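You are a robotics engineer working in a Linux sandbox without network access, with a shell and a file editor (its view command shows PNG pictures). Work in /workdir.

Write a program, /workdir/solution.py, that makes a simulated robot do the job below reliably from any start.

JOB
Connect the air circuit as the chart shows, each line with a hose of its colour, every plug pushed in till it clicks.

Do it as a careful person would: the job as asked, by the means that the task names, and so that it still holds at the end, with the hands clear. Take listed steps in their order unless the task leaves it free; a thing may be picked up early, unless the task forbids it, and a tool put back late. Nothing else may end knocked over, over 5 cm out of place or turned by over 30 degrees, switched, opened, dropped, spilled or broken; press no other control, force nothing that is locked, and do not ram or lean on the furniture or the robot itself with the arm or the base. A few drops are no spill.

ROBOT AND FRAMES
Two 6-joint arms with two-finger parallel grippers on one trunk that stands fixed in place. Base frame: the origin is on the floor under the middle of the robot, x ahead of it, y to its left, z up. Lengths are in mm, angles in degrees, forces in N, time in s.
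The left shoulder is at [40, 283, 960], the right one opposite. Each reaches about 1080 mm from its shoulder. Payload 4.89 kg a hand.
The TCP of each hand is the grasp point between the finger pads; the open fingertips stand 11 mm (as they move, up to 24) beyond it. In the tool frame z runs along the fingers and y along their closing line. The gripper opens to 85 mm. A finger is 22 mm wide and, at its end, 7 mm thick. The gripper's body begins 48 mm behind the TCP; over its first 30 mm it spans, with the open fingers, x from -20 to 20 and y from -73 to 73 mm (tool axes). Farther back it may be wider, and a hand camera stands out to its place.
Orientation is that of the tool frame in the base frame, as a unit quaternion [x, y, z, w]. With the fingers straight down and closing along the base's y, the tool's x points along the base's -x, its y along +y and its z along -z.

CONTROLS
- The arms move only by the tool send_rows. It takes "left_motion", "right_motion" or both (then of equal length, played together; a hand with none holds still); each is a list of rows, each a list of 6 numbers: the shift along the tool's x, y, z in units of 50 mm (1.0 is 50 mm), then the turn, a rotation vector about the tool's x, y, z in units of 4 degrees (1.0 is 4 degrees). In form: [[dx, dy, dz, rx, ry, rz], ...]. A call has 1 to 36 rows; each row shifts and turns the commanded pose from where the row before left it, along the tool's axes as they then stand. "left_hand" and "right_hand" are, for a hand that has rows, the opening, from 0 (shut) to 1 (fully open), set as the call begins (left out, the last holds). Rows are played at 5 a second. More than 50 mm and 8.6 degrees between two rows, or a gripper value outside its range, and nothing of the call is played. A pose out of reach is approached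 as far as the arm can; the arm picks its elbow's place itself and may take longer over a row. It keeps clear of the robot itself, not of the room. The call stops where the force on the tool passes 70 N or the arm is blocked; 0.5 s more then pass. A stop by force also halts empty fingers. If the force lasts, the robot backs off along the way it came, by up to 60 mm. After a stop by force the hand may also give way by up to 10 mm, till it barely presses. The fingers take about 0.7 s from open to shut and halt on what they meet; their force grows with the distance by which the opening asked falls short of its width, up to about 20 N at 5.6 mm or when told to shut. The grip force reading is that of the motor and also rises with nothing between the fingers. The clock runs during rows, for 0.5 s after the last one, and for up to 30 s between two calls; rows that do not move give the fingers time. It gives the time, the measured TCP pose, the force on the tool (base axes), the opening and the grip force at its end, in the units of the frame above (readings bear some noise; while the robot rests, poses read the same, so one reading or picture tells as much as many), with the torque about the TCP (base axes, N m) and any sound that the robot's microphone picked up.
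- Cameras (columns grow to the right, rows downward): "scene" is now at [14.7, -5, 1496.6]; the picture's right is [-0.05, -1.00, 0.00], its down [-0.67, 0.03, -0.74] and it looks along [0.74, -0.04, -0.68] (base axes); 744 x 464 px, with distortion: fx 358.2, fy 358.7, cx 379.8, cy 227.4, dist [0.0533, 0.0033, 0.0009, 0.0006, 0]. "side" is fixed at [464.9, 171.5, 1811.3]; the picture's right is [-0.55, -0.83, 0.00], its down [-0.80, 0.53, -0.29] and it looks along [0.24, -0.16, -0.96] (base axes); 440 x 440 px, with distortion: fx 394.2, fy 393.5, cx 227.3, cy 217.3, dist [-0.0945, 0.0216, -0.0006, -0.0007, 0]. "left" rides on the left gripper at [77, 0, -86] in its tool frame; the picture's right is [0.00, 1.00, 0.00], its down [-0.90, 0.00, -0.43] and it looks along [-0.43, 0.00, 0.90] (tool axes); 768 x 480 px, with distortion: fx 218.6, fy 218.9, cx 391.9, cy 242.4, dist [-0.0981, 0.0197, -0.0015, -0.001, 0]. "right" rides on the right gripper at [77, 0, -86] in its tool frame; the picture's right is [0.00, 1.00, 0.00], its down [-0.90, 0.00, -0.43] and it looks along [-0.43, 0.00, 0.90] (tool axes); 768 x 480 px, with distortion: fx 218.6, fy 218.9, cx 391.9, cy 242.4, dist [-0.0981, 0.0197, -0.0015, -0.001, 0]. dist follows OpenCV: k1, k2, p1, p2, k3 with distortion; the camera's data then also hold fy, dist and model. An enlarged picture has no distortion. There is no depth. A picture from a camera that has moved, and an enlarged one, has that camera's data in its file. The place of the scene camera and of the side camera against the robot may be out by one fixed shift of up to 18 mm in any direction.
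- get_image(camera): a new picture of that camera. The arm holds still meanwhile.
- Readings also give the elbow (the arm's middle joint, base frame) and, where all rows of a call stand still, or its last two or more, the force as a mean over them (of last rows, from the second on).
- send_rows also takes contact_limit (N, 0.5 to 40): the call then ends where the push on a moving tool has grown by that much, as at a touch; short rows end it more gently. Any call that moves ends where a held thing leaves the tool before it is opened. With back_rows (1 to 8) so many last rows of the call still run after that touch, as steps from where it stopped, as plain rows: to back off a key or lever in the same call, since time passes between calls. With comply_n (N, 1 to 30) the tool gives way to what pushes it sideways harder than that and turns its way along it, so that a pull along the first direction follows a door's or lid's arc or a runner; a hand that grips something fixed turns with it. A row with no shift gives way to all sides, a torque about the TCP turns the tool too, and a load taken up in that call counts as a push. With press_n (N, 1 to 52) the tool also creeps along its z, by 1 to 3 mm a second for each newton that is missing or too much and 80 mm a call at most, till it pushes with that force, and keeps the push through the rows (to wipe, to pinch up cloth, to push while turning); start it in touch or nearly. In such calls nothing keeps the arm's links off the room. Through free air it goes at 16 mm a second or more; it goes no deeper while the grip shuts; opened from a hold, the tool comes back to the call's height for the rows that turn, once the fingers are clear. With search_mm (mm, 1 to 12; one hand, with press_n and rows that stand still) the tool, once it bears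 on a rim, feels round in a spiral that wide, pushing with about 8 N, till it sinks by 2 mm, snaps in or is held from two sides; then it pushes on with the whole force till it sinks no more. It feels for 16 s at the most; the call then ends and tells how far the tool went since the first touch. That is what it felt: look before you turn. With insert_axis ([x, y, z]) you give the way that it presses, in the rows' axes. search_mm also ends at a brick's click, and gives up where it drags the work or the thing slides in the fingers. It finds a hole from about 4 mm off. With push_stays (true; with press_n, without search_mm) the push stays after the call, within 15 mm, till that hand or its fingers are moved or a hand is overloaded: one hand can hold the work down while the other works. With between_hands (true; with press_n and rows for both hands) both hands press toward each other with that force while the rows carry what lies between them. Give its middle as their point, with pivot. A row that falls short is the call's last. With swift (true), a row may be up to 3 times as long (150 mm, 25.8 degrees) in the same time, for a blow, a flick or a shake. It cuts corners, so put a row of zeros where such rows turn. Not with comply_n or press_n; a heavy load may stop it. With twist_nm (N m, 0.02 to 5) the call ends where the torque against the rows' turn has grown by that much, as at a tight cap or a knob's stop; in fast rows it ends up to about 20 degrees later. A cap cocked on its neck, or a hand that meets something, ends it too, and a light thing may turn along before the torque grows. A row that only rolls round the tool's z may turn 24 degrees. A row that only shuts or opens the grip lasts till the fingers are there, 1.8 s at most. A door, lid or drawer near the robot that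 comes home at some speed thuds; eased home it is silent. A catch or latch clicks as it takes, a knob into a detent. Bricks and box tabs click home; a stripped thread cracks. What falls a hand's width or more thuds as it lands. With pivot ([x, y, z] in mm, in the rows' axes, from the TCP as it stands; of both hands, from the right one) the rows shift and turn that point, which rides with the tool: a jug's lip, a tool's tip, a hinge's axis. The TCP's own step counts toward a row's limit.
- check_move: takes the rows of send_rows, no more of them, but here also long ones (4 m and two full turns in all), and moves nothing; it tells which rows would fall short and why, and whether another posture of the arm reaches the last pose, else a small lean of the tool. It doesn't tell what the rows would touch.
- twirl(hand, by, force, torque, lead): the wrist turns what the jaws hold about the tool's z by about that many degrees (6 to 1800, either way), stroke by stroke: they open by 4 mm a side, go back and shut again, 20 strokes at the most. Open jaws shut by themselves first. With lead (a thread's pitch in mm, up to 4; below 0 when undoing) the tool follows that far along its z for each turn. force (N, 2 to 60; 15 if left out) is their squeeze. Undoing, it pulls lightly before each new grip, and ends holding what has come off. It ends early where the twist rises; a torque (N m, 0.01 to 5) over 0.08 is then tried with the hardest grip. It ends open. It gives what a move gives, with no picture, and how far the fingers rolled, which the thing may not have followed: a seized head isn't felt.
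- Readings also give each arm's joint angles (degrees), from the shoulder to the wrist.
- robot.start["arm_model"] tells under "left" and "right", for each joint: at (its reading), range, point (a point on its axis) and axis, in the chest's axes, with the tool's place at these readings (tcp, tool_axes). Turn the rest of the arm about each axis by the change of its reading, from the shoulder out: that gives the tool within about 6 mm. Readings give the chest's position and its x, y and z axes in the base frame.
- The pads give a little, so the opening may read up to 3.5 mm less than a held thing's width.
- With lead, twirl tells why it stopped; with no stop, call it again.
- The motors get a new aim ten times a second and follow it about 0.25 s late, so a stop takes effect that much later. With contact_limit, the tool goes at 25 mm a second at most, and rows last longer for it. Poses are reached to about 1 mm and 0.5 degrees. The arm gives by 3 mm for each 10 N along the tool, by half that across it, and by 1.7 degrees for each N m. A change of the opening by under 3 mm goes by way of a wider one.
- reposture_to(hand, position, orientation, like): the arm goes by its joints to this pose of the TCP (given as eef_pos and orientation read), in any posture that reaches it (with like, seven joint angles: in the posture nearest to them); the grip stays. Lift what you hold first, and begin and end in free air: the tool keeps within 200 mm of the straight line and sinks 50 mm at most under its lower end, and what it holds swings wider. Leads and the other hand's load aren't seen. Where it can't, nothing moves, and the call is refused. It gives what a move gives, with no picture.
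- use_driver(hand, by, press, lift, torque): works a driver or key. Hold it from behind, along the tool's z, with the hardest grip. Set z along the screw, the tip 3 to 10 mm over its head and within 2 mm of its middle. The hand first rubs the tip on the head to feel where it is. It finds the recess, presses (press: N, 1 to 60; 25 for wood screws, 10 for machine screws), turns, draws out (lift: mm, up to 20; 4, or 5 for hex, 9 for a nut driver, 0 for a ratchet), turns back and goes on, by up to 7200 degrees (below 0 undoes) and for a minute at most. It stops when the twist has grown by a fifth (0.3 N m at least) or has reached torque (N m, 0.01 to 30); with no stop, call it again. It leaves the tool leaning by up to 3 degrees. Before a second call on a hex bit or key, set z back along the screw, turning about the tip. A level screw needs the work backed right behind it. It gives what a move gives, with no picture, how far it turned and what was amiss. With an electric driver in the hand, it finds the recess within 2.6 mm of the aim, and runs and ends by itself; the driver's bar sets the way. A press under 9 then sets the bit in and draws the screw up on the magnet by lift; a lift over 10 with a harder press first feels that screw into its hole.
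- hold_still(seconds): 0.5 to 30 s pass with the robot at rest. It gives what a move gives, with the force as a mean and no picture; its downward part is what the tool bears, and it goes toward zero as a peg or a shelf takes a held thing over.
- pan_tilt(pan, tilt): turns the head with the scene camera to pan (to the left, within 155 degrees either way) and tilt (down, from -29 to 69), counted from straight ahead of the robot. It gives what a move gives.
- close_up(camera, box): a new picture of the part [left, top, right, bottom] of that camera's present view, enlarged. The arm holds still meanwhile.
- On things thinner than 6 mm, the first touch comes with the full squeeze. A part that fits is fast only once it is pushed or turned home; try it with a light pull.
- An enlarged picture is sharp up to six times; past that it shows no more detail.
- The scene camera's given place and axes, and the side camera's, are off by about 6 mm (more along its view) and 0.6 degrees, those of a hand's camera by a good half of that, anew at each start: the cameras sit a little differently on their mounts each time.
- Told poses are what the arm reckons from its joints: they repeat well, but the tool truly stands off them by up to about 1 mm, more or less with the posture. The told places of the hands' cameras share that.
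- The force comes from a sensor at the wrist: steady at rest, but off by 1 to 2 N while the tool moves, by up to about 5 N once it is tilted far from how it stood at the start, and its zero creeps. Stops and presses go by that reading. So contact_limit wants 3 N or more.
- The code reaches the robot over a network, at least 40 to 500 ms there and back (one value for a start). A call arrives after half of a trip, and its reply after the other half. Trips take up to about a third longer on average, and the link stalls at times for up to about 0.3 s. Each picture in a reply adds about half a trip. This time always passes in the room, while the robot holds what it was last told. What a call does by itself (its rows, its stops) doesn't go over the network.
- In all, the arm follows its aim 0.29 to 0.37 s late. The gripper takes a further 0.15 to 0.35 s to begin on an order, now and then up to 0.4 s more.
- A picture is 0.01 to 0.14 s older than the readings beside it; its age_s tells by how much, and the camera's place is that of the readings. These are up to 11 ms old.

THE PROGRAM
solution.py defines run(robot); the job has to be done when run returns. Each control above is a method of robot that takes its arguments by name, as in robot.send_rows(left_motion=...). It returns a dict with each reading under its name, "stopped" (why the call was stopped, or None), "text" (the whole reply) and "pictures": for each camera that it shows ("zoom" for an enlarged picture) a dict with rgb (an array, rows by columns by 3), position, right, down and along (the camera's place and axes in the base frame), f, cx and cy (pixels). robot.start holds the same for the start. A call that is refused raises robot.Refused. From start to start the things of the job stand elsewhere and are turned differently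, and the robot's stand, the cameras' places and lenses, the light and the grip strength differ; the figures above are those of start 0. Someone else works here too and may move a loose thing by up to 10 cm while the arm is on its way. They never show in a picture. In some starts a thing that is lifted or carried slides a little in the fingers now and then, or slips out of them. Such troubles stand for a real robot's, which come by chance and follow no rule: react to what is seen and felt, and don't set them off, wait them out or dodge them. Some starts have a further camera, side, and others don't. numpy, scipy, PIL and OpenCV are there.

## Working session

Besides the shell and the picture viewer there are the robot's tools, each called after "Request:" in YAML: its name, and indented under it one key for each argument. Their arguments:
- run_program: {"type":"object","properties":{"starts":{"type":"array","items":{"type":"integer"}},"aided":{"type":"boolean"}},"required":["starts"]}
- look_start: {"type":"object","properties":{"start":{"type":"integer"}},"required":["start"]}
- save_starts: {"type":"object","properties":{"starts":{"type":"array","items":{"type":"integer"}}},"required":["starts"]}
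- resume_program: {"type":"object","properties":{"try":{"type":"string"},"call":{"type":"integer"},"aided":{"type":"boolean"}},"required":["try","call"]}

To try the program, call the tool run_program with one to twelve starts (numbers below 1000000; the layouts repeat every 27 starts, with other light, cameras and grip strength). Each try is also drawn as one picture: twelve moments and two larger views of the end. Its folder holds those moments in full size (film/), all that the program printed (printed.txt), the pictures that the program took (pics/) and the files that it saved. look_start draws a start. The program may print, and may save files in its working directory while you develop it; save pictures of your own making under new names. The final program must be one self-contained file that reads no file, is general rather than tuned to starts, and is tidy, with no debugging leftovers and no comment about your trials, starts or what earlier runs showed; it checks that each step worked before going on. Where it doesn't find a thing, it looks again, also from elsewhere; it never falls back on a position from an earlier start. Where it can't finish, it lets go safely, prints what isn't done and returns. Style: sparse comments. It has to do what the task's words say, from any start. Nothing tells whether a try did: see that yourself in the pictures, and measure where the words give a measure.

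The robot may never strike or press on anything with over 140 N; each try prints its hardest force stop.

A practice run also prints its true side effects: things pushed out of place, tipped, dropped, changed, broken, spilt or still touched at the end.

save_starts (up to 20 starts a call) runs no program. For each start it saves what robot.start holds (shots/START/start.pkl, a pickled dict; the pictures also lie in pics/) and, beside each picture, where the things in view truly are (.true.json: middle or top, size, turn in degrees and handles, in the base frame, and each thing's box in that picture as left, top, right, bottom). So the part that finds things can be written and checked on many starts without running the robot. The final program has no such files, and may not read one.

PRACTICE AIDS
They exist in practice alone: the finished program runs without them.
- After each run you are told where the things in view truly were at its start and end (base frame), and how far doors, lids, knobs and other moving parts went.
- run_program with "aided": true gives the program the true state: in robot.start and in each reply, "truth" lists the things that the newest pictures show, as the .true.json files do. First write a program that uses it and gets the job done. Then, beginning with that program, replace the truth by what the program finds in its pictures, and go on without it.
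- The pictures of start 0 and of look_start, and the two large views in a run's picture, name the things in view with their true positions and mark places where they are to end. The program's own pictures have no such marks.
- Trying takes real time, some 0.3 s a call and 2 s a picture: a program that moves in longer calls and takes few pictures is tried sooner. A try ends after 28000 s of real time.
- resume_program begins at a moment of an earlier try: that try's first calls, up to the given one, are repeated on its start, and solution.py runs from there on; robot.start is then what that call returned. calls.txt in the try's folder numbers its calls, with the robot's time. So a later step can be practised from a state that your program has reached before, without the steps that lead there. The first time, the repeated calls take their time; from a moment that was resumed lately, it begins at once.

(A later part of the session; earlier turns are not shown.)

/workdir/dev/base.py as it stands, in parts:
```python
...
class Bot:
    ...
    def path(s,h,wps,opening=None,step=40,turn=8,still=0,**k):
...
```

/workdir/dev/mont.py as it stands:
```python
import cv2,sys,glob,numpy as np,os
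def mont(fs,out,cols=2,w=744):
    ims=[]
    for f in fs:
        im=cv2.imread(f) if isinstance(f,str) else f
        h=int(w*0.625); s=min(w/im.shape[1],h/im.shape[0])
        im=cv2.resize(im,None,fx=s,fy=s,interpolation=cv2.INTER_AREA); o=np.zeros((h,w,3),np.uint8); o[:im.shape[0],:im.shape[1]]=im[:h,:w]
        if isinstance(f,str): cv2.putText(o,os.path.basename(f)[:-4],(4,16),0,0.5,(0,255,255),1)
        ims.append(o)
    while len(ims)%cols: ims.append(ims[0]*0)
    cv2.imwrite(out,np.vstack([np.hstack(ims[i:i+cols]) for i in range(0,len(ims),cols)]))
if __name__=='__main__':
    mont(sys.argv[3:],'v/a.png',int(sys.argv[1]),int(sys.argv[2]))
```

Request:
run_program:
  starts: [26,2]

```text
start 26: the program ran to its end; ended at 534 s after 271 calls; force stops 1, the hardest at 78 N; side effects: air blue hose1 a on the floor; air blue hose1 b on the floor; picture: runs/011_start26/film.png
truly, at the start (base frame, mm): air hose middle [760.0, -318.0, 744.0]; hose plug middle [718.0, -149.0, 747.0], turned 14.0 degrees; hose plug middle [798.0, -487.0, 747.0], turned -166.0 degrees; air hose middle [634.0, 188.0, 744.0]; hose plug middle [619.0, 361.0, 747.0], turned 5.0 degrees; hose plug middle [651.0, 15.0, 747.0], turned -175.0 degrees; air hose middle [782.0, 239.0, 744.0]; hose plug middle [776.0, 412.0, 747.0], turned 1.0 degrees; hose plug middle [784.0, 65.0, 747.0], turned -179.0 degrees; air hose middle [706.0, 196.0, 744.0]; hose plug middle [708.0, 370.0, 747.0], turned 0.0 degrees; hose plug middle [707.0, 22.0, 747.0], turned 180.0 degrees; air hose middle [780.0, -130.0, 745.0]; hose plug middle [822.0, 37.0, 747.0], turned -11.0 degrees; hose plug middle [709.0, -287.0, 748.0], turned 150.0 degrees
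truly, at the end (base frame, mm): air hose middle [751.0, 232.0, 773.0]; hose plug middle [842.0, 170.0, 779.0], turned -90.0 degrees; hose plug middle [842.0, 300.0, 778.0], turned -90.0 degrees; air hose middle [501.0, -453.0, 4.0]; hose plug middle [359.0, -489.0, 7.0], turned 88.0 degrees; hose plug middle [542.0, -334.0, 9.0], turned -12.0 degrees; air hose middle [768.0, 145.0, 771.0]; hose plug middle [842.0, 259.0, 778.0], turned -87.0 degrees; hose plug middle [842.0, 40.0, 778.0], turned -91.0 degrees; air hose middle [751.0, -106.0, 771.0]; hose plug middle [842.0, -40.0, 778.0], turned -90.0 degrees; hose plug middle [842.0, -170.0, 778.0], turned -90.0 degrees; air hose middle [760.0, -176.0, 768.0]; hose plug middle [842.0, -81.0, 778.0], turned -89.0 degrees; hose plug middle [842.0, -270.0, 778.0], turned -91.0 degrees
d; the commanded pose now lies on the row's line, as far along as the tool got [] [[0.5, 0.3, 0.3]]
      send_rows None ['heard: pop'] [[0.5, 0.5, -0.2]]
[338] survey 8 [('b', [1.23, 1.23], 305, 0), ('b', [5], 5, 0), ('b', [3], 5, 0), ('y', [4, 1], 330, 0), ('r', [9, 7], 345, 0), ('r', [1.25, 1.24], 310, 0)]
[338] MOVE right red plug [-140.   -74.5  -31. ] [-62.4  15. ] -> 8 cost 97
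[348]   aim [ 0.6 -0.6 -0.   1.9  0. ] z 7.0 pitch 0.6
[354]   in hand [-0.  -0.   0.4  0.2  0.7] w 14.8 F [0.4 0.6 0.4]
[359]   in hand [ 1.3 -0.  -1.3  0.5  1.5] w 14.8 F [ 0.1  0.4 -0.6]
[363]   entered F [-4.  -1.4 -0.3]
[366]   push True F [-8.6 -2.2  0.2] X -15.1
[374] survey 9 [('b', [1.22, 1.21], 305, 0), ('b', [5], 5, 0), ('b', [3], 5, 0), ('y', [4, 1], 330, 0), ('r', [9, 7], 350, 0), ('r', [8, 1.24], 335, 0)]
[374] MOVE left red plug [-189.6   98.   -31. ] [104.8  15. ] -> 6 cost -260
[384]   aim [-1.7 -1.7 -0.  -1.9  0. ] z 7.0 pitch 1.3
[390]   in hand [-2.1  0.1  1.6  0.3  1. ] w 14.8 F [ 2.2  0.3 -0.3]
[396]   in hand [-0.   0.  -0.1  0.4  2. ] w 14.8 F [ 0.3  0.8 -1.1]
[402]   entered F [-2.2  1.2 -1.8]
[405]   push True F [-11.9   0.8  -0.3] X -15.1
[414] survey 10 [('b', [1.22, 1.21], 305, 0), ('b', [5], 5, 0), ('b', [3], 5, 0), ('y', [4, 1], 335, 0), ('r', [9, 7], 345, 0), ('r', [8, 6], 345, 0)]
[414] MOVE right blue plug [ -59.  -462.1  -31. ] [-77.7   0. ] -> (array([-127., -220.,  -31.]), array([12.3,  0. ])) cost 506
[424]   aim [3.6 0.8 0.4 2.3 0. ] z 7.4 pitch 1.1
[444] survey 11 [('b', [1.15, 0.89], 315, 0), ('b', [5], 5, 0), ('b', [3], 5, 0), ('y', [4, 1], 330, 0), ('r', [9, 7], 360, 0), ('r', [8, 6], 345, 0)]
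[444] MOVE left blue plug [-126.3 -228.8  -31. ] [12.2 15. ] -> 0 cost 405
[457]   aim [-3.8  0.6  6.8  4.6  0. ] z 13.8 pitch 11.2
[464]   in hand [-1.2 -0.   0.4  0.1 10.3] w 14.8 F [ 0.7  0.8 -1.5]
[472]   in hand [-0.7  0.2 -0.   1.1 10.9] w 14.8 F [ 0.3  0.2 -0.9]
[478]   entered F [-2.6  1.5 -0.9]
[481]   push True F [-10.8   1.8   0.6] X -15.7
[489] survey 12 [('b', [0, 1.24], 330, 0), ('b', [5], 5, 0), ('b', [3], 5, 0), ('y', [4, 1], 335, 0), ('r', [9, 7], 350, 0), ('r', [8, 6], 345, 0)]
[489] MOVE left blue plug [-181.3   65.3  -31. ] [-103.6   15. ] -> 2 cost -268
[500]   aim [-0.  -4.9  0.   0.5  0. ] z 7.0 pitch 1.1
[507]   in hand [-5.1  0.2  1.6  0.3 -0.2] w 14.8 F [-0.4 -1.1  1.3]
[512]   in hand [-2.4  0.2 -1.1  1.   1.1] w 14.8 F [ 0.5  0.3 -1.5]
[522]   entered F [-2.5  0.8 -2. ]
[525]   push True F [-13.3  -0.2   1. ] X -16.0

start 2: the program ran to its end; ended at 591 s after 321 calls; force stops 0; side effects: none; picture: runs/011_start2/film.png
truly, at the start (base frame, mm): air hose middle [799.0, -297.0, 744.0]; hose plug middle [774.0, -126.0, 747.0], turned 8.0 degrees; hose plug middle [822.0, -469.0, 747.0], turned -172.0 degrees; air hose middle [638.0, 139.0, 744.0]; hose plug middle [618.0, 311.0, 747.0], turned 7.0 degrees; hose plug middle [661.0, -33.0, 747.0], turned -173.0 degrees; air hose middle [843.0, 268.0, 744.0]; hose plug middle [873.0, 439.0, 747.0], turned -10.0 degrees; hose plug middle [810.0, 98.0, 747.0], turned 170.0 degrees; air hose middle [697.0, 252.0, 744.0]; hose plug middle [700.0, 426.0, 747.0], turned -1.0 degrees; hose plug middle [697.0, 79.0, 747.0], turned 179.0 degrees; air hose middle [634.0, -139.0, 744.0]; hose plug middle [620.0, 34.0, 747.0], turned 4.0 degrees; hose plug middle [646.0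, -312.0, 747.0], turned -176.0 degrees
truly, at the end (base frame, mm): air hose middle [751.0, 231.0, 773.0]; hose plug middle [843.0, 300.0, 778.0], turned 90.0 degrees; hose plug middle [842.0, 169.0, 778.0], turned 93.0 degrees; air hose middle [751.0, 64.0, 769.0]; hose plug middle [842.0, 129.0, 778.0], turned -89.0 degrees; hose plug middle [842.0, 0.0, 778.0], turned -90.0 degrees; air hose middle [769.0, 150.0, 769.0]; hose plug middle [842.0, 259.0, 778.0], turned -89.0 degrees; hose plug middle [842.0, 40.0, 778.0], turned -90.0 degrees; air hose middle [751.0, -105.0, 768.0]; hose plug middle [842.0, -41.0, 778.0], turned -90.0 degrees; hose plug middle [842.0, -170.0, 778.0], turned -91.0 degrees; air hose middle [761.0, -175.0, 768.0]; hose plug middle [842.0, -80.0, 778.0], turned -90.0 degrees; hose plug middle [842.0, -270.0, 778.0], turned -90.0 degrees
24, 1.22], 305, 2), ('r', [9, 7], 345, 0), ('r', [6, 8], 350, 0)]
[362] MOVE left yellow plug [-228.3   39.7  -31. ] [-135.2   15. ] -> 4 cost 357
[376]   aim [-2.6 -5.9 -0.   1.3  0. ] z 7.0 pitch 0.7
[382]   in hand [1.2 0.  0.7 0.1 0.6] w 14.8 F [ 1.5 -0.6  0.8]
[388]   in hand [ 2.8  0.1 -1.1  0.2  1.6] w 14.8 F [-1.2 -1.4 -1.8]
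[397]   entered F [-4.4 -0.5 -1.6]
[399]   push True F [-9.3  0.7 -0.9] X -15.5
[408] survey 9 [('b', [3, 5], 345, 0), ('b', [1.19, 1.22], 310, 3), ('y', [1.24, 4], 315, 1), ('r', [9, 7], 345, 0), ('r', [8, 6], 350, 0)]
[408] MOVE left yellow hose [-37.6 260.5 -33. ] [46.8  0. ] -> (array([-77. , 260.5, -31. ]), array([46.8,  0. ])) cost -53
[419]   aim hose [-3.3  3.1  0.   3.   0. ]
[436] survey 10 [('b', [3, 5], 340, 0), ('b', [1.22, 1.25], 310, 3), ('y', [4, 1.23], 320, 2), ('r', [9, 7], 345, 0), ('r', [8, 6], 350, 0)]
[436] MOVE left yellow plug [-35.8 297.5 -31. ] [43.7 15. ] -> 1 cost -276
[447]   aim [-7.1 -0.2 -0.   2.1  0. ] z 7.0 pitch 0.6
[452]   in hand [ 1.3  0.1 -0.8  0.2  1.4] w 14.8 F [-1.8 -0.1 -0.2]
[456]   in hand [ 2.2  0.2 -1.6  0.8  1.8] w 14.8 F [-0.8 -1.1 -1.9]
[465]   entered F [-3.4 -0.4 -1.7]
[468]   push True F [-9.4 -0.1 -0.7] X -14.7
[476] survey 11 [('b', [3, 5], 340, 0), ('b', [1.22, 1.25], 310, 3), ('y', [4, 1], 330, 1), ('r', [9, 7], 345, 0), ('r', [6, 8], 350, 0)]
[476] MOVE right blue hose [ -70.7 -183.6  -33. ] [95.9  0. ] -> (array([-227. ,  -23.6,  -31. ]), array([95.9,  0. ])) cost 682
[487]   aim hose [-0.5 -0.1  0.   3.   0. ]
[506] survey 12 [('b', [5, 3], 340, 0), ('b', [1.06, 1.24], 310, 3), ('y', [4, 1], 330, 1), ('r', [9, 7], 355, 2), ('r', [8, 6], 350, 0)]
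[506] MOVE left blue plug [-207.6   54.7  -31. ] [63.6 15. ] -> 0 cost 251
[517]   aim [-3.  -6.1 -0.  -0.2  0. ] z 7.0 pitch 0.4
[523]   in hand [-0.9  0.   0.7 -0.2  0.3] w 14.8 F [-1.8 -0.4  0.4]
[528]   in hand [-1.1  0.   0.4 -0.3  0.4] w 14.8 F [-1.2 -1.6 -1.9]
[537]   entered F [-4.  -0.5  0.5]
[540]   push True F [-17.8   0.1   2.2] X -17.4
[547] survey 13 [('b', [3, 5], 340, 0), ('b', [0, 1.19], 320, 0), ('y', [4, 1], 330, 1), ('r', [9, 7], 345, 0), ('r', [6, 8], 350, 0)]
[547] MOVE left blue plug [-183.7   66.1  -31. ] [-105.6   15. ] -> 2 cost -268
[560]   aim [-2.9 -5.3  0.  -3.9  0. ] z 7.0 pitch 0.2
[566]   in hand [ 1.  -0.  -0.2 -0.3  0.3] w 14.8 F [ 2.3 -0.5  1.2]
[571]   in hand [ 2.7  0.2 -2.1  0.5  1.5] w 14.8 F [-1.3 -1.6 -2.3]
[580]   entered F [-3.1 -1.1 -2.9]
[583]   push True F [-9.3 -0.5 -1.2] X -15.0
```

```bash
cd /workdir; head -c 7000 runs/011_start26/printed.txt; python3 dev/mont.py 2 900 runs/011_start26/s0[1-8].png
```

```text
[45] rail [853.4 -19.9 778.   -0.1] seen [854.1 -20.6 779.5  -0.1] [('left', [0, 1, 2, 3, 4, 5, 6, 7], array([ 1.4,  3.6, -4.6]), [array([854.1, -20.6, 778.5,  -0. ]), array([854.1, -20.3, 778.5,  -0.1])]), ('right', [3, 4, 5, 6, 7, 8, 9], array([-0.1,  0.3, -4.7]), [array([852.2, -19.4, 777.5,   0.2]), array([852.8, -19.6, 777.6,   0.2]), array([852.7, -19.8, 778.1,   0.3])])]
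[45] survey 1 [('b', [1.25, 1.25], 305, 0), ('b', [1.22, 1.19], 305, 2), ('y', [1.25, 1.25], 305, 0), ('r', [1.25, 1.25], 305, 0), ('r', [1.23, 1.24], 305, 0)]
[45] MOVE left yellow plug [-68.6  90.8 -31. ] [-91.9  15. ] -> 4 cost 38
[56]   aim [-0.8 -3.2 -0.   3.   0. ] z 7.0 pitch 1.8
[62]   in hand [-1.7  0.2  0.3  0.6  0.9] w 14.8 F [-0.5 -0.6  0.9]
[67]   in hand [-2.1  0.1 -0.2  0.4  0.6] w 14.8 F [ 0.6  0.8 -1.3]
[74]   entered F [-4.  -0.7  1.9]
[77]   push True F [-15.2   1.6   2.4] X -16.3
[85] survey 2 [('b', [1.25, 1.25], 305, 0), ('b', [1.22, 1.2], 305, 2), ('y', [4, 1.24], 325, 0), ('r', [1.25, 1.25], 305, 0), ('r', [1.05, 1.24], 305, 0)]
[85] MOVE left yellow plug [-117.6  326.4  -31. ] [87.7 15. ] -> 1 cost -183
[96]   aim [-2.2 -1.5  0.1 -8.4  0. ] z 7.1 pitch 1.1
[102]   in hand [-0.5  0.3 -0.2  1.5  0.9] w 14.8 F [ 1.3  1.  -0.3]
[108]   in hand [ 0.6  0.3 -1.2  1.8  1. ] w 14.8 F [ 0.2  0.6 -1.1]
[117]   entered F [-2.4 -0.2 -2.9]
[120]   push True F [-10.6   0.9  -1.9] X -15.2
[128] survey 3 [('b', [1.25, 1.25], 305, 0), ('b', [1.22, 1.21], 305, 2), ('y', [4, 1], 335, 0), ('r', [1.25, 1.25], 305, 0), ('r', [1.19, 1.25], 305, 0)]
[128] MOVE left blue plug [-203.2   41.8  -31. ] [-85.  15.] -> 5 cost 117
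[140]   aim [ 0.9 -4.6 -0.   0.2  0. ] z 7.0 pitch 1.8
[146]   in hand [-4.5  0.1  2.1  0.4 -1.9] w 14.8 F [-0.6 -0.2  0.9]
[151]   in hand [-4.2  0.2  1.   0.5 -1.8] w 14.4 F [ 0.4  0.7 -1.5]
[161]   entered F [-6.   1.9  0.5]
[164]   push True F [-19.4   2.2   1.4] X -17.8
[172] survey 4 [('b', [5, 1.25], 330, 0), ('b', [1.22, 1.21], 305, 2), ('y', [4, 1], 335, 0), ('r', [1.25, 1.25], 305, 3), ('r', [1.06, 1.25], 305, 1)]
[172] MOVE left blue plug [-228.3  248.2  -31. ] [116.7  15. ] -> 3 cost -264
[184]   aim [-2.6 -2.3 -0.  -1.5  0. ] z 7.0 pitch 1.3
[190]   in hand [-0.9  0.   1.  -0.1  0.7] w 14.8 F [2.  0.4 0. ]
[196]   in hand [ 0.5  0.  -1.2  0.1  1.6] w 14.8 F [-0.2  0.6 -1.3]
[206]   entered F [-3.  -1.3 -3.2]
[208]   push True F [-8.4 -0.2 -2.5] X -15.9
[217] survey 5 [('b', [5, 3], 345, 0), ('b', [1.22, 1.22], 305, 2), ('y', [4, 1], 335, 1), ('r', [1.25, 1.25], 305, 0), ('r', [1.05, 1.25], 305, 1)]
[217] MOVE right red plug [-143.7 -261.4  -31. ] [-123.3   15. ] -> 9 cost 269
[230]   aim [ 1.6 -0.4  0.7  3.1  0. ] z 7.7 pitch -2.7
[236]   in hand [-0.5 -0.1  0.3  0.3 -1.8] w 14.8 F [-0.1  0.8  1.3]
[242]   in hand [ 0.8 -0.  -1.4 -0.1 -1.2] w 14.8 F [-0.2  0.1 -0.8]
[251]   entered F [-2.9  1.2 -1.2]
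[254]   push True F [-9.2  1.   0.3] X -14.5
[262] survey 6 [('b', [5, 3], 345, 0), ('b', [1.22, 1.21], 305, 0), ('y', [4, 1], 335, 1), ('r', [9, 1.22], 340, 0), ('r', [1.25, 1.25], 305, 0)]
[262] MOVE right red plug [-76.    6.5 -31. ] [59.9 15. ] -> 7 cost -96
[274]   aim [-0.8 -0.8  0.  -1.5  0. ] z 7.0 pitch 0.2
[281]   in hand [-0.1  0.   0.6  0.7 -2.1] w 14.8 F [-0.1  0.1  2.3]
[285]   in hand [ 1.6  0.  -0.9  0.6 -1.3] w 14.8 F [-0.1  0.4 -0.7]
[295]   entered F [-3.8 -1.9  1.3]
[298]   push True F [-11.4  -2.7   1.6] X -15.4
[306] survey 7 [('b', [5, 3], 320, 0), ('b', [1.22, 1.21], 305, 0), ('y', [4, 1], 335, 1), ('r', [9, 7], 340, 0), ('r', [1.25, 1.25], 305, 0)]
[306] MOVE right red plug [-146.2   48.4  -31. ] [-93.7  15. ] -> 8 cost 173
[316]   aim [-0.6 -0.7 -0.   3.5  0. ] z 7.0 pitch 0.1
[322]   in hand [ 0.3 -0.1 -0.3 -0.   0.8] w 14.8 F [0.3 1.  0.8]
      send_rows stopped in row 12 (right hand): the force on the tool passed its limit at 78 N (the readings are from after the stop); the commanded pose is now the measured one ['heard: pop'] [[0.4, 3.1, 0.1]]
Trying anew, since the right hand was stopped: stopped in row 12 (right hand): the force on the tool passed its limit at 78 N (the readings are from after the stop); the commanded pose is now the measured one.
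      send_rows stopped in row 5 (right hand): the force on the tool changed by as much as was asked; the commanded pose now lies on the row's line, as far along as the tool got [] [[0.5, 0.3, 0.3]]
      send_rows None ['heard: pop'] [[0.5, 0.5, -0.2]]
[338] survey 8 [('b', [1.23, 1.23], 305, 0), ('b', [5], 5, 0), ('b', [3], 5, 0), ('y', [4, 1], 330, 0), ('r', [9, 7], 345, 0), ('r', [1.25, 1.24], 310, 0)]
[338] MOVE right red plug [-140.   -74.5  -31. ] [-62.4  15. ] -> 8 cost 97
[348]   aim [ 0.6 -0.6 -0.   1.9  0. ] z 7.0 pitch 0.6
[354]   in hand [-0.  -0.   0.4  0.2  0.7] w 14.8 F [0.4 0.6 0.4]
[359]   in hand [ 1.3 -0.  -1.3  0.5  1.5] w 14.8 F [ 0.1  0.4 -0.6]
[363]   entered F [-4.  -1.4 -0.3]
[366]   push True F [-8.6 -2.2  0.2] X -15.1
[374] survey 9 [('b', [1.22, 1.21], 305, 0), ('b', [5], 5, 0), ('b', [3], 5, 0), ('y', [4, 1], 330, 0), ('r', [9, 7], 350, 0), ('r', [8, 1.24], 335, 0)]
[374] MOVE left red plug [-189.6   98.   -31. ] [104.8  15. ] -> 6 cost -260
[384]   aim [-1.7 -1.7 -0.  -1.9  0. ] z 7.0 pitch 1.3
[390]   in hand [-2.1  0.1  1.6  0.3  1. ] w 14.8 F [ 2.2  0.3 -0.3]
[396]   in hand [-0.   0.  -0.1  0.4  2. ] w 14.8 F [ 0.3  0.8 -1.1]
[402]   entered F [-2.2  1.2 -1.8]
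[405]   push True F [-11.9   0.8  -0.3] X -15.1
[414] survey 10 [('b', [1.22, 1.21], 305, 0), ('b', [5], 5, 0), ('b', [3], 5, 0), ('y', [4, 1], 335, 0), ('r', [9, 7], 345, 0), ('r', [8, 6], 345, 0)]
[414] MOVE right blue plug [ -59.  -462.1  -31. ] [-77.7   0. ] -> (array([-127., -220.,  -31.]), array([12.3,  0. ])) cost 506
[424]   aim [3.6 0.8 0.4 2.3 0. ] z 7.4 pitch 1.1
[444] survey 11 [('b', [1.15, 0.89], 315, 0), ('b', [5], 5, 0), ('b', [3], 5, 0), ('y', [4, 1], 330, 0), ('r', [9, 7], 360, 0), ('r', [8, 6], 345, 0)]
[444] MOVE left blue plug [-126.3 -228.8  -31. ] [12.2 15. ] -> 0 cost 405
[457]   aim [-3.8  0.6  6.8  4.6  0. ] z 13.8 pitch 11.2
[464]   in hand [-1.2 -0.   0.4  0.1 10.3] w 14.8 F [ 0.7  0.8 -1.5]
[472]   in hand [-0.7  0.2 -0.   1.1 10.9] w 14.8 F [ 0.3  0.2 -0.9]
[478]   entered F [-2.6  1.5 -0.9]
[481]   push True F [-10.8   1.8   0.6] X -15.7
[489] survey 12 [('b', [0, 1.24], 330, 0), ('b', [5], 5, 0), ('b', [3], 5, 0), ('y', [4, 1], 335, 0), ('r', [9, 7], 350, 0), ('r', [8, 6], 345, 0)]
[489] MOVE left blue plug [-181.3   65.3  -31. ] [-103.6   15. ] -> 2 cost -268
[500]   aim [-0.  -4.9  0.   0.5  0. ] z 7.0 pitch 1.1
[507]   in hand [-5.1  0.2  1.6  0.3 -0.2] w 14.8 F [-0.4 -1.1  1.3]
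[512]   in hand [-2.4  0.2 -1.1  1.   1.1] w 14.8 F [ 0.5  0.3 -1.5]
[522]   entered F [-2.5  0.8 -2. ]
[525]   push True F [-13.3  -0.2   1. ] X -16.0
```

View /workdir/v/a.png

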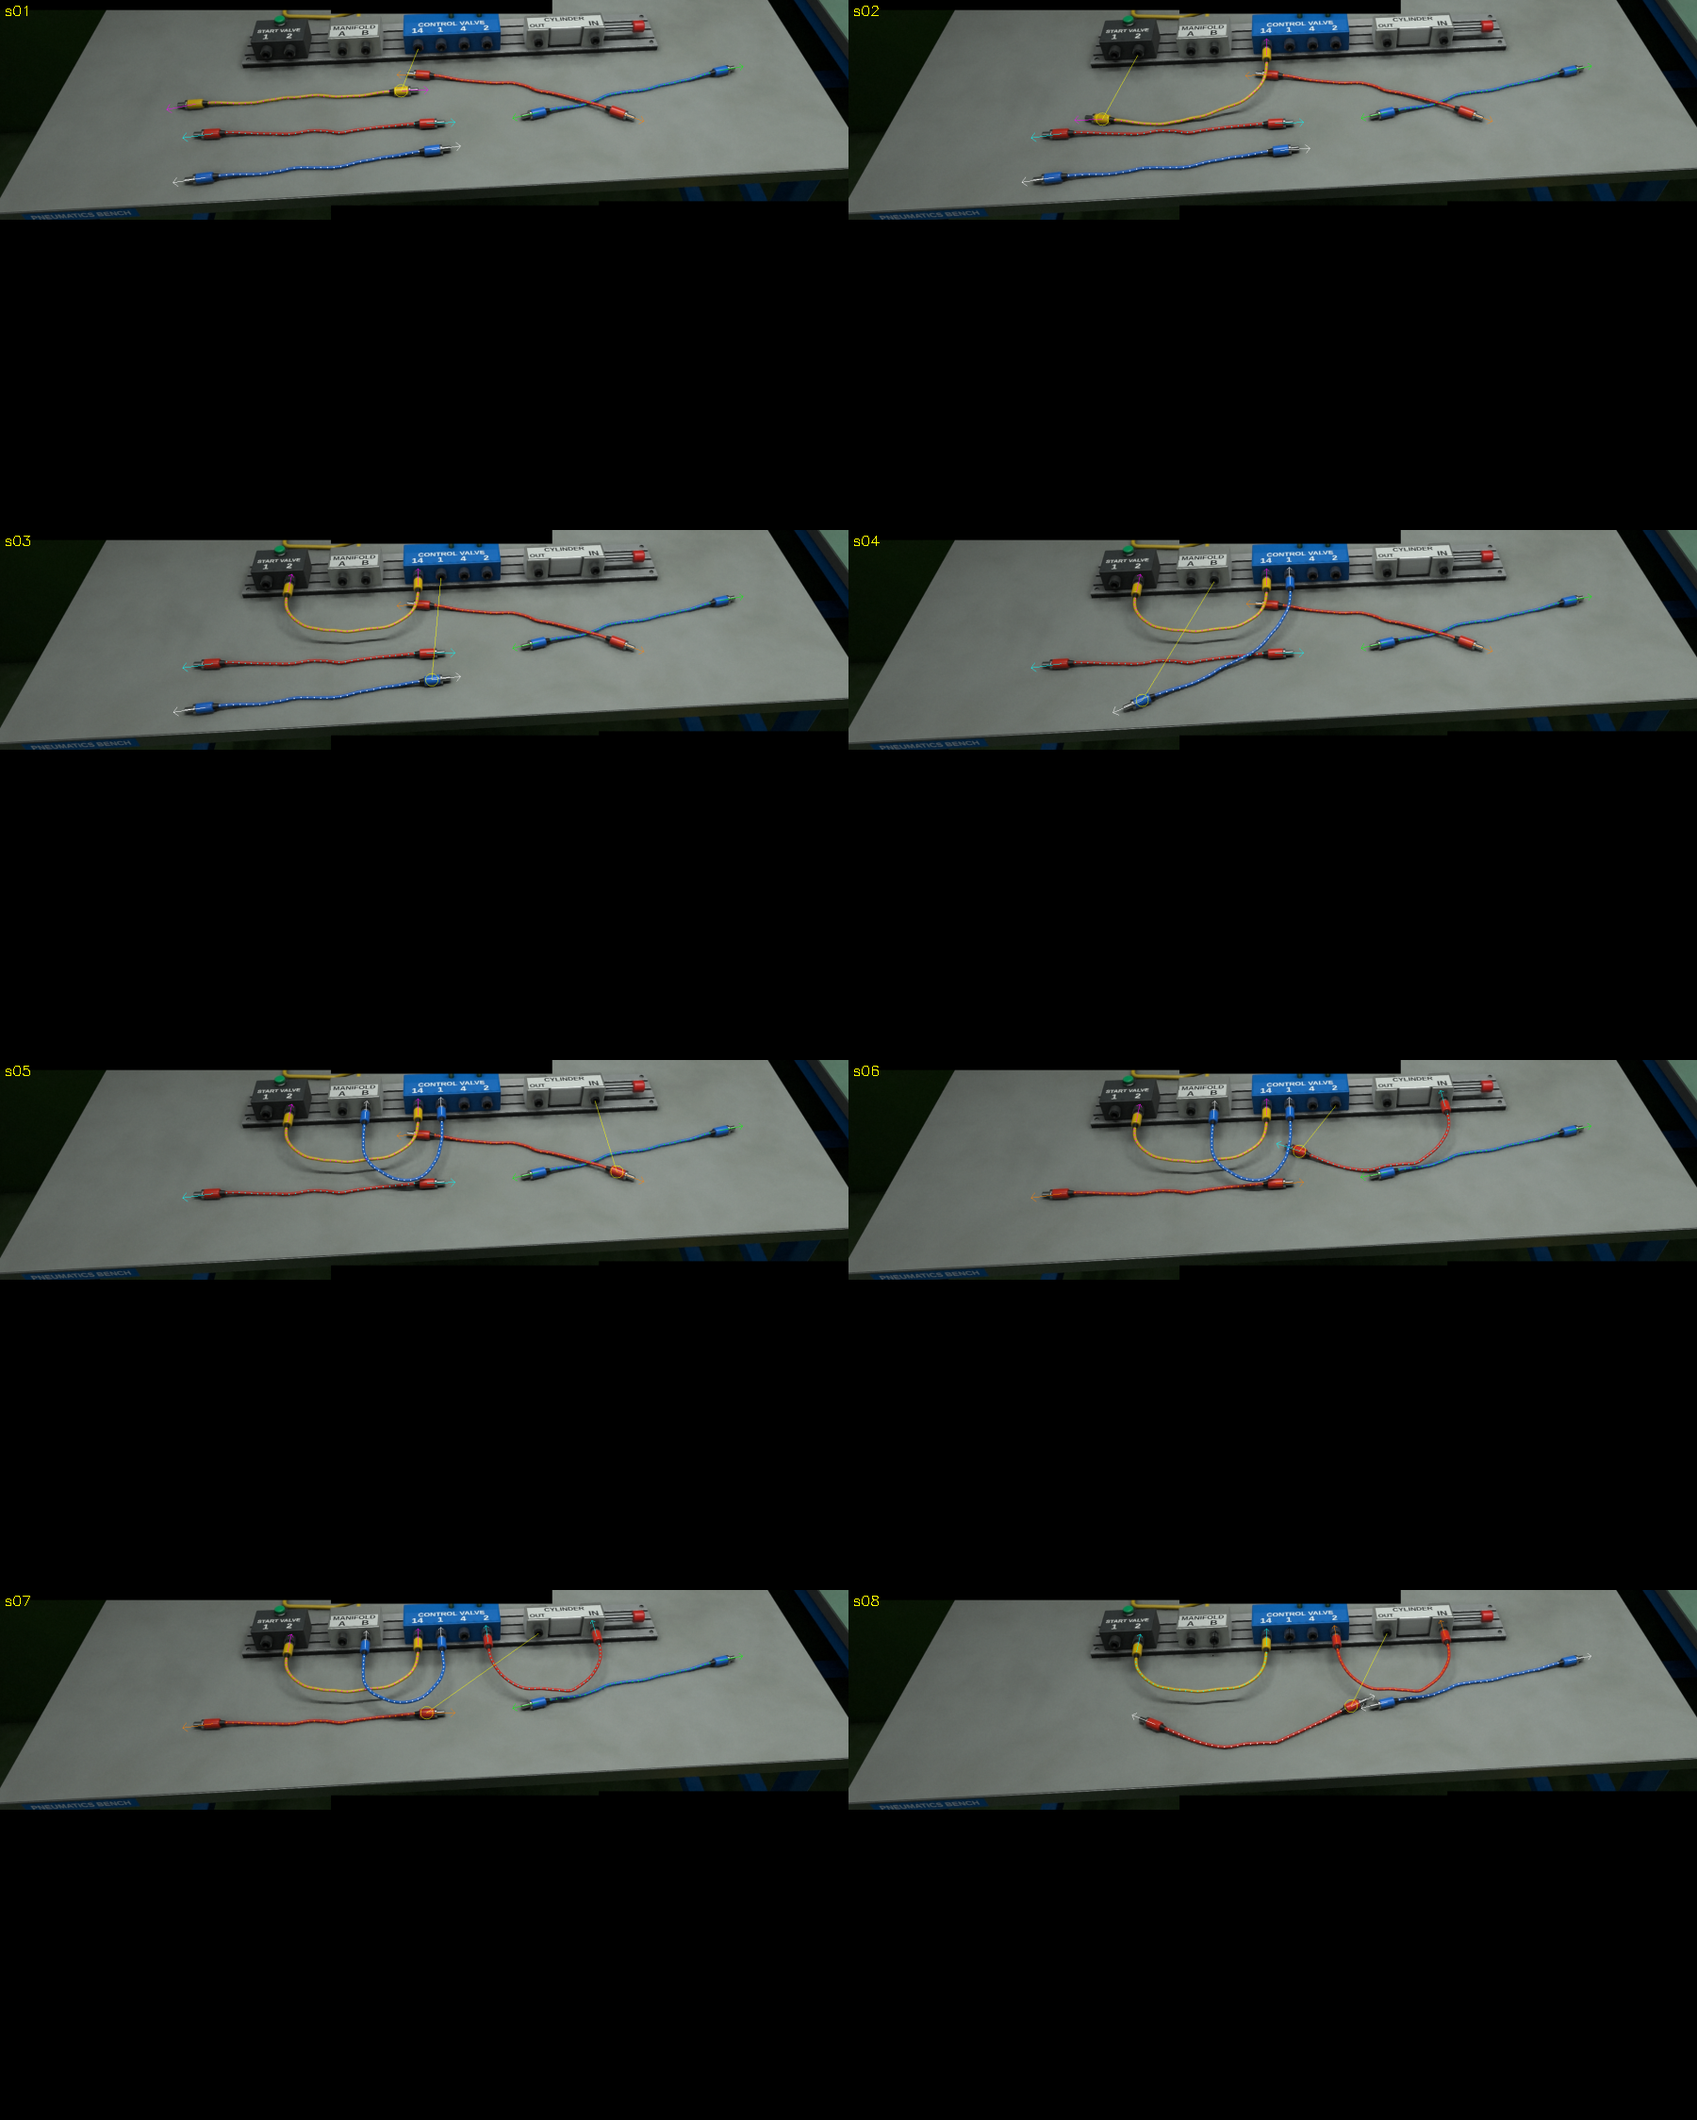

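```bash
cd /workdir; cat > dev/mont.py <<'E'
import sys,cv2,numpy as np,os
cols,w=int(sys.argv[1]),int(sys.argv[2]); ims=[]
for f in sys.argv[3:]:
    im=cv2.imread(f)
    if im is None: continue
    im=cv2.resize(im,(w,int(im.shape[0]*w/im.shape[1])),interpolation=cv2.INTER_AREA)
    cv2.putText(im,os.path.basename(f)[:-4],(4,14),0,.5,(0,255,255),1); ims.append(im)
rows=[]
for i in range(0,len(ims),cols):
    r=ims[i:i+cols]; h=max(x.shape[0] for x in r)
    r=[np.pad(x,((0,h-x.shape[0]),(0,0),(0,0))) for x in r]+[np.zeros((h,w,3),np.uint8)]*(cols-len(r))
    rows.append(np.hstack(r))
cv2.imwrite('/workdir/v/a.png',np.vstack(rows))
E
awk '$0 ~ /./' runs/011_start26/calls.txt | sed -n 158,182p | cut -c1-150; ls runs/011_start26/film; ls runs/011_start26/pics | grep png | sed -n 55,70p
```

```text
158 306.7 s close_up
159 306.9 s close_up
160 313.0 s send_rows
161 313.2 s close_up
162 316.1 s send_rows
163 316.3 s close_up
164 317.6 s send_rows
165 319.8 s send_rows
166 322.2 s send_rows
167 322.4 s close_up
168 325.6 s send_rows
169 327.6 s send_rows
170 329.6 s send_rows
171 332.1 s send_rows
172 333.4 s send_rows
173 338.1 s send_rows
174 338.3 s close_up
175 338.5 s close_up
176 338.8 s close_up
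177 344.6 s send_rows
178 344.8 s close_up
179 347.8 s send_rows
180 348.0 s close_up
181 349.3 s send_rows
182 351.5 s send_rows
00_0s.png
01_19s.png
02_45s.png
03_74s.png
04_98s.png
05_135s.png
06_172s.png
07_225s.png
08_287s.png
09_363s.png
10_453s.png
11_534s.png
175_zoom.png
177_zoom.png
189_zoom.png
190_zoom.png
191_zoom.png
193_zoom.png
195_zoom.png
199_zoom.png
207_zoom.png
208_zoom.png
209_zoom.png
212_zoom.png
214_zoom.png
218_zoom.png
220_zoom.png
228_zoom.png
```

```bash
cd /workdir; ls runs/011_start26/pics | grep png | sed -n 48,57p | tr '\n' ' '; cd runs/011_start26/pics; python3 /workdir/dev/mont.py 3 600 16[0-9]_zoom.png
```

```text
149_zoom.png 152_zoom.png 163_zoom.png 164_zoom.png 165_zoom.png 167_zoom.png 171_zoom.png 175_zoom.png 177_zoom.png 189_zoom.png 
```

View /workdir/v/a.png

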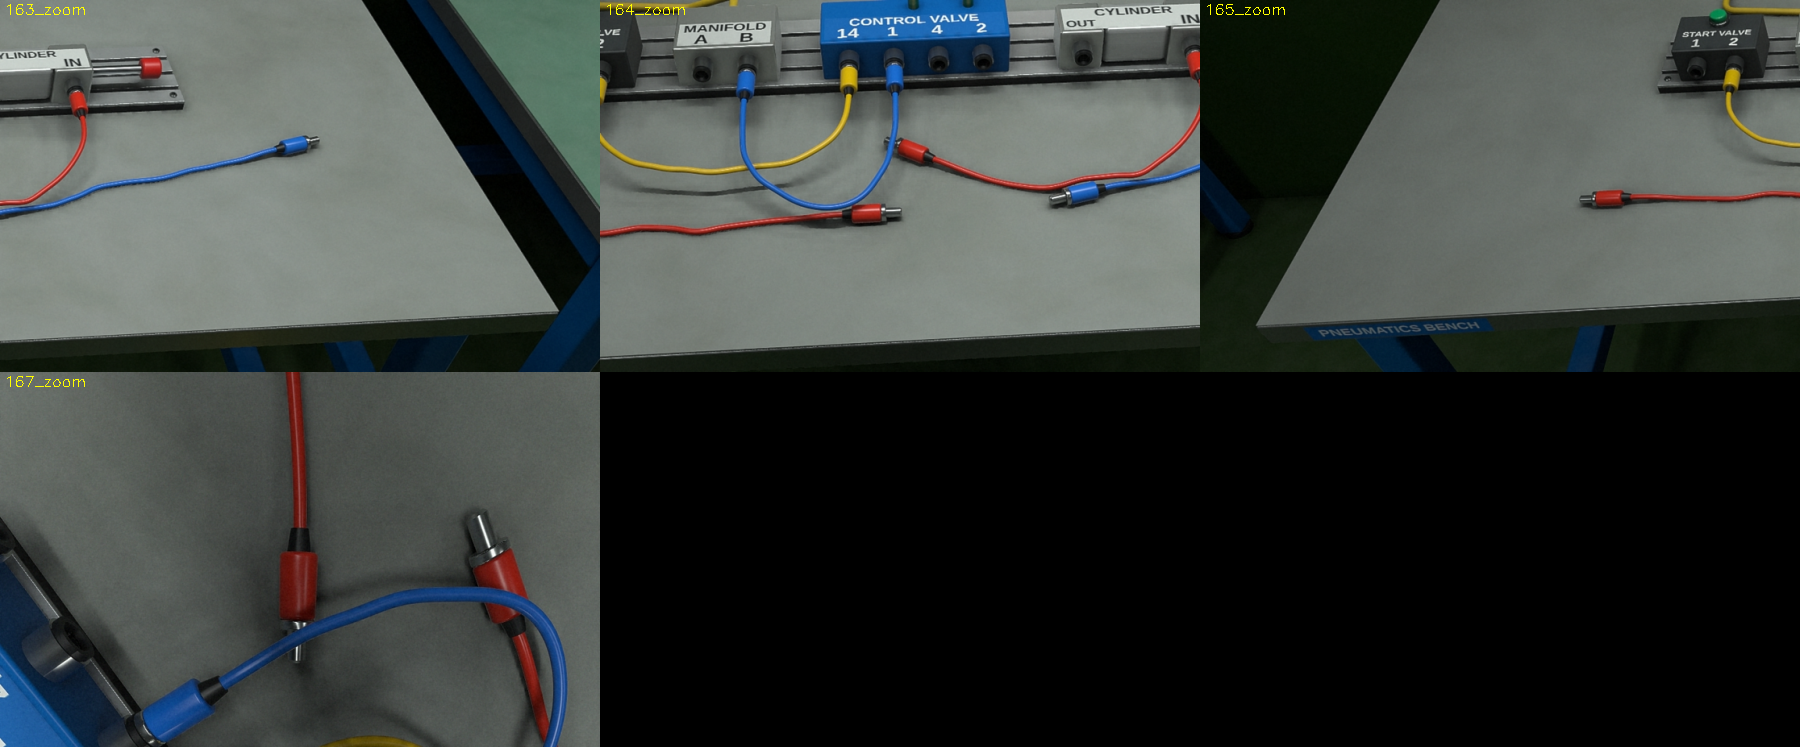

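```bash
cd /workdir; grep -v "in hand\|entered\|push \|aim" runs/011_start2/printed.txt | grep MOVE | cut -c1-170; python3 dev/mont.py 2 900 runs/011_start2/s*.png
```

```text
[43] MOVE right blue plug [-191.9   -3.   -31. ] [-88.  15.] -> 5 cost 111
[83] MOVE left blue plug [-222.5  251.   -31. ] [114.7  15. ] -> 3 cost -265
[126] MOVE right red plug [-210.7 -282.1  -31. ] [-90.1  15. ] -> 9 cost 118
[196] MOVE right red plug [-224.9  -15.1  -31. ] [110.6  15. ] -> 7 cost -267
[249] MOVE right red plug [-153.   108.5  -31. ] [-93.2  15. ] -> 8 cost 340
[289] MOVE left red plug [-200.3   95.5  -31. ] [106.5  15. ] -> 6 cost -258
[332] MOVE left yellow plug [-37.6 125.3 -31. ] [-99.5   0. ] -> (array([-227. ,   45.3,  -31. ]), array([-99.5,   0. ])) cost 349
[362] MOVE left yellow plug [-228.3   39.7  -31. ] [-135.2   15. ] -> 4 cost 357
[408] MOVE left yellow hose [-37.6 260.5 -33. ] [46.8  0. ] -> (array([-77. , 260.5, -31. ]), array([46.8,  0. ])) cost -53
[436] MOVE left yellow plug [-35.8 297.5 -31. ] [43.7 15. ] -> 1 cost -276
[476] MOVE right blue hose [ -70.7 -183.6  -33. ] [95.9  0. ] -> (array([-227. ,  -23.6,  -31. ]), array([95.9,  0. ])) cost 682
[506] MOVE left blue plug [-207.6   54.7  -31. ] [63.6 15. ] -> 0 cost 251
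[547] MOVE left blue plug [-183.7   66.1  -31. ] [-105.6   15. ] -> 2 cost -268
```

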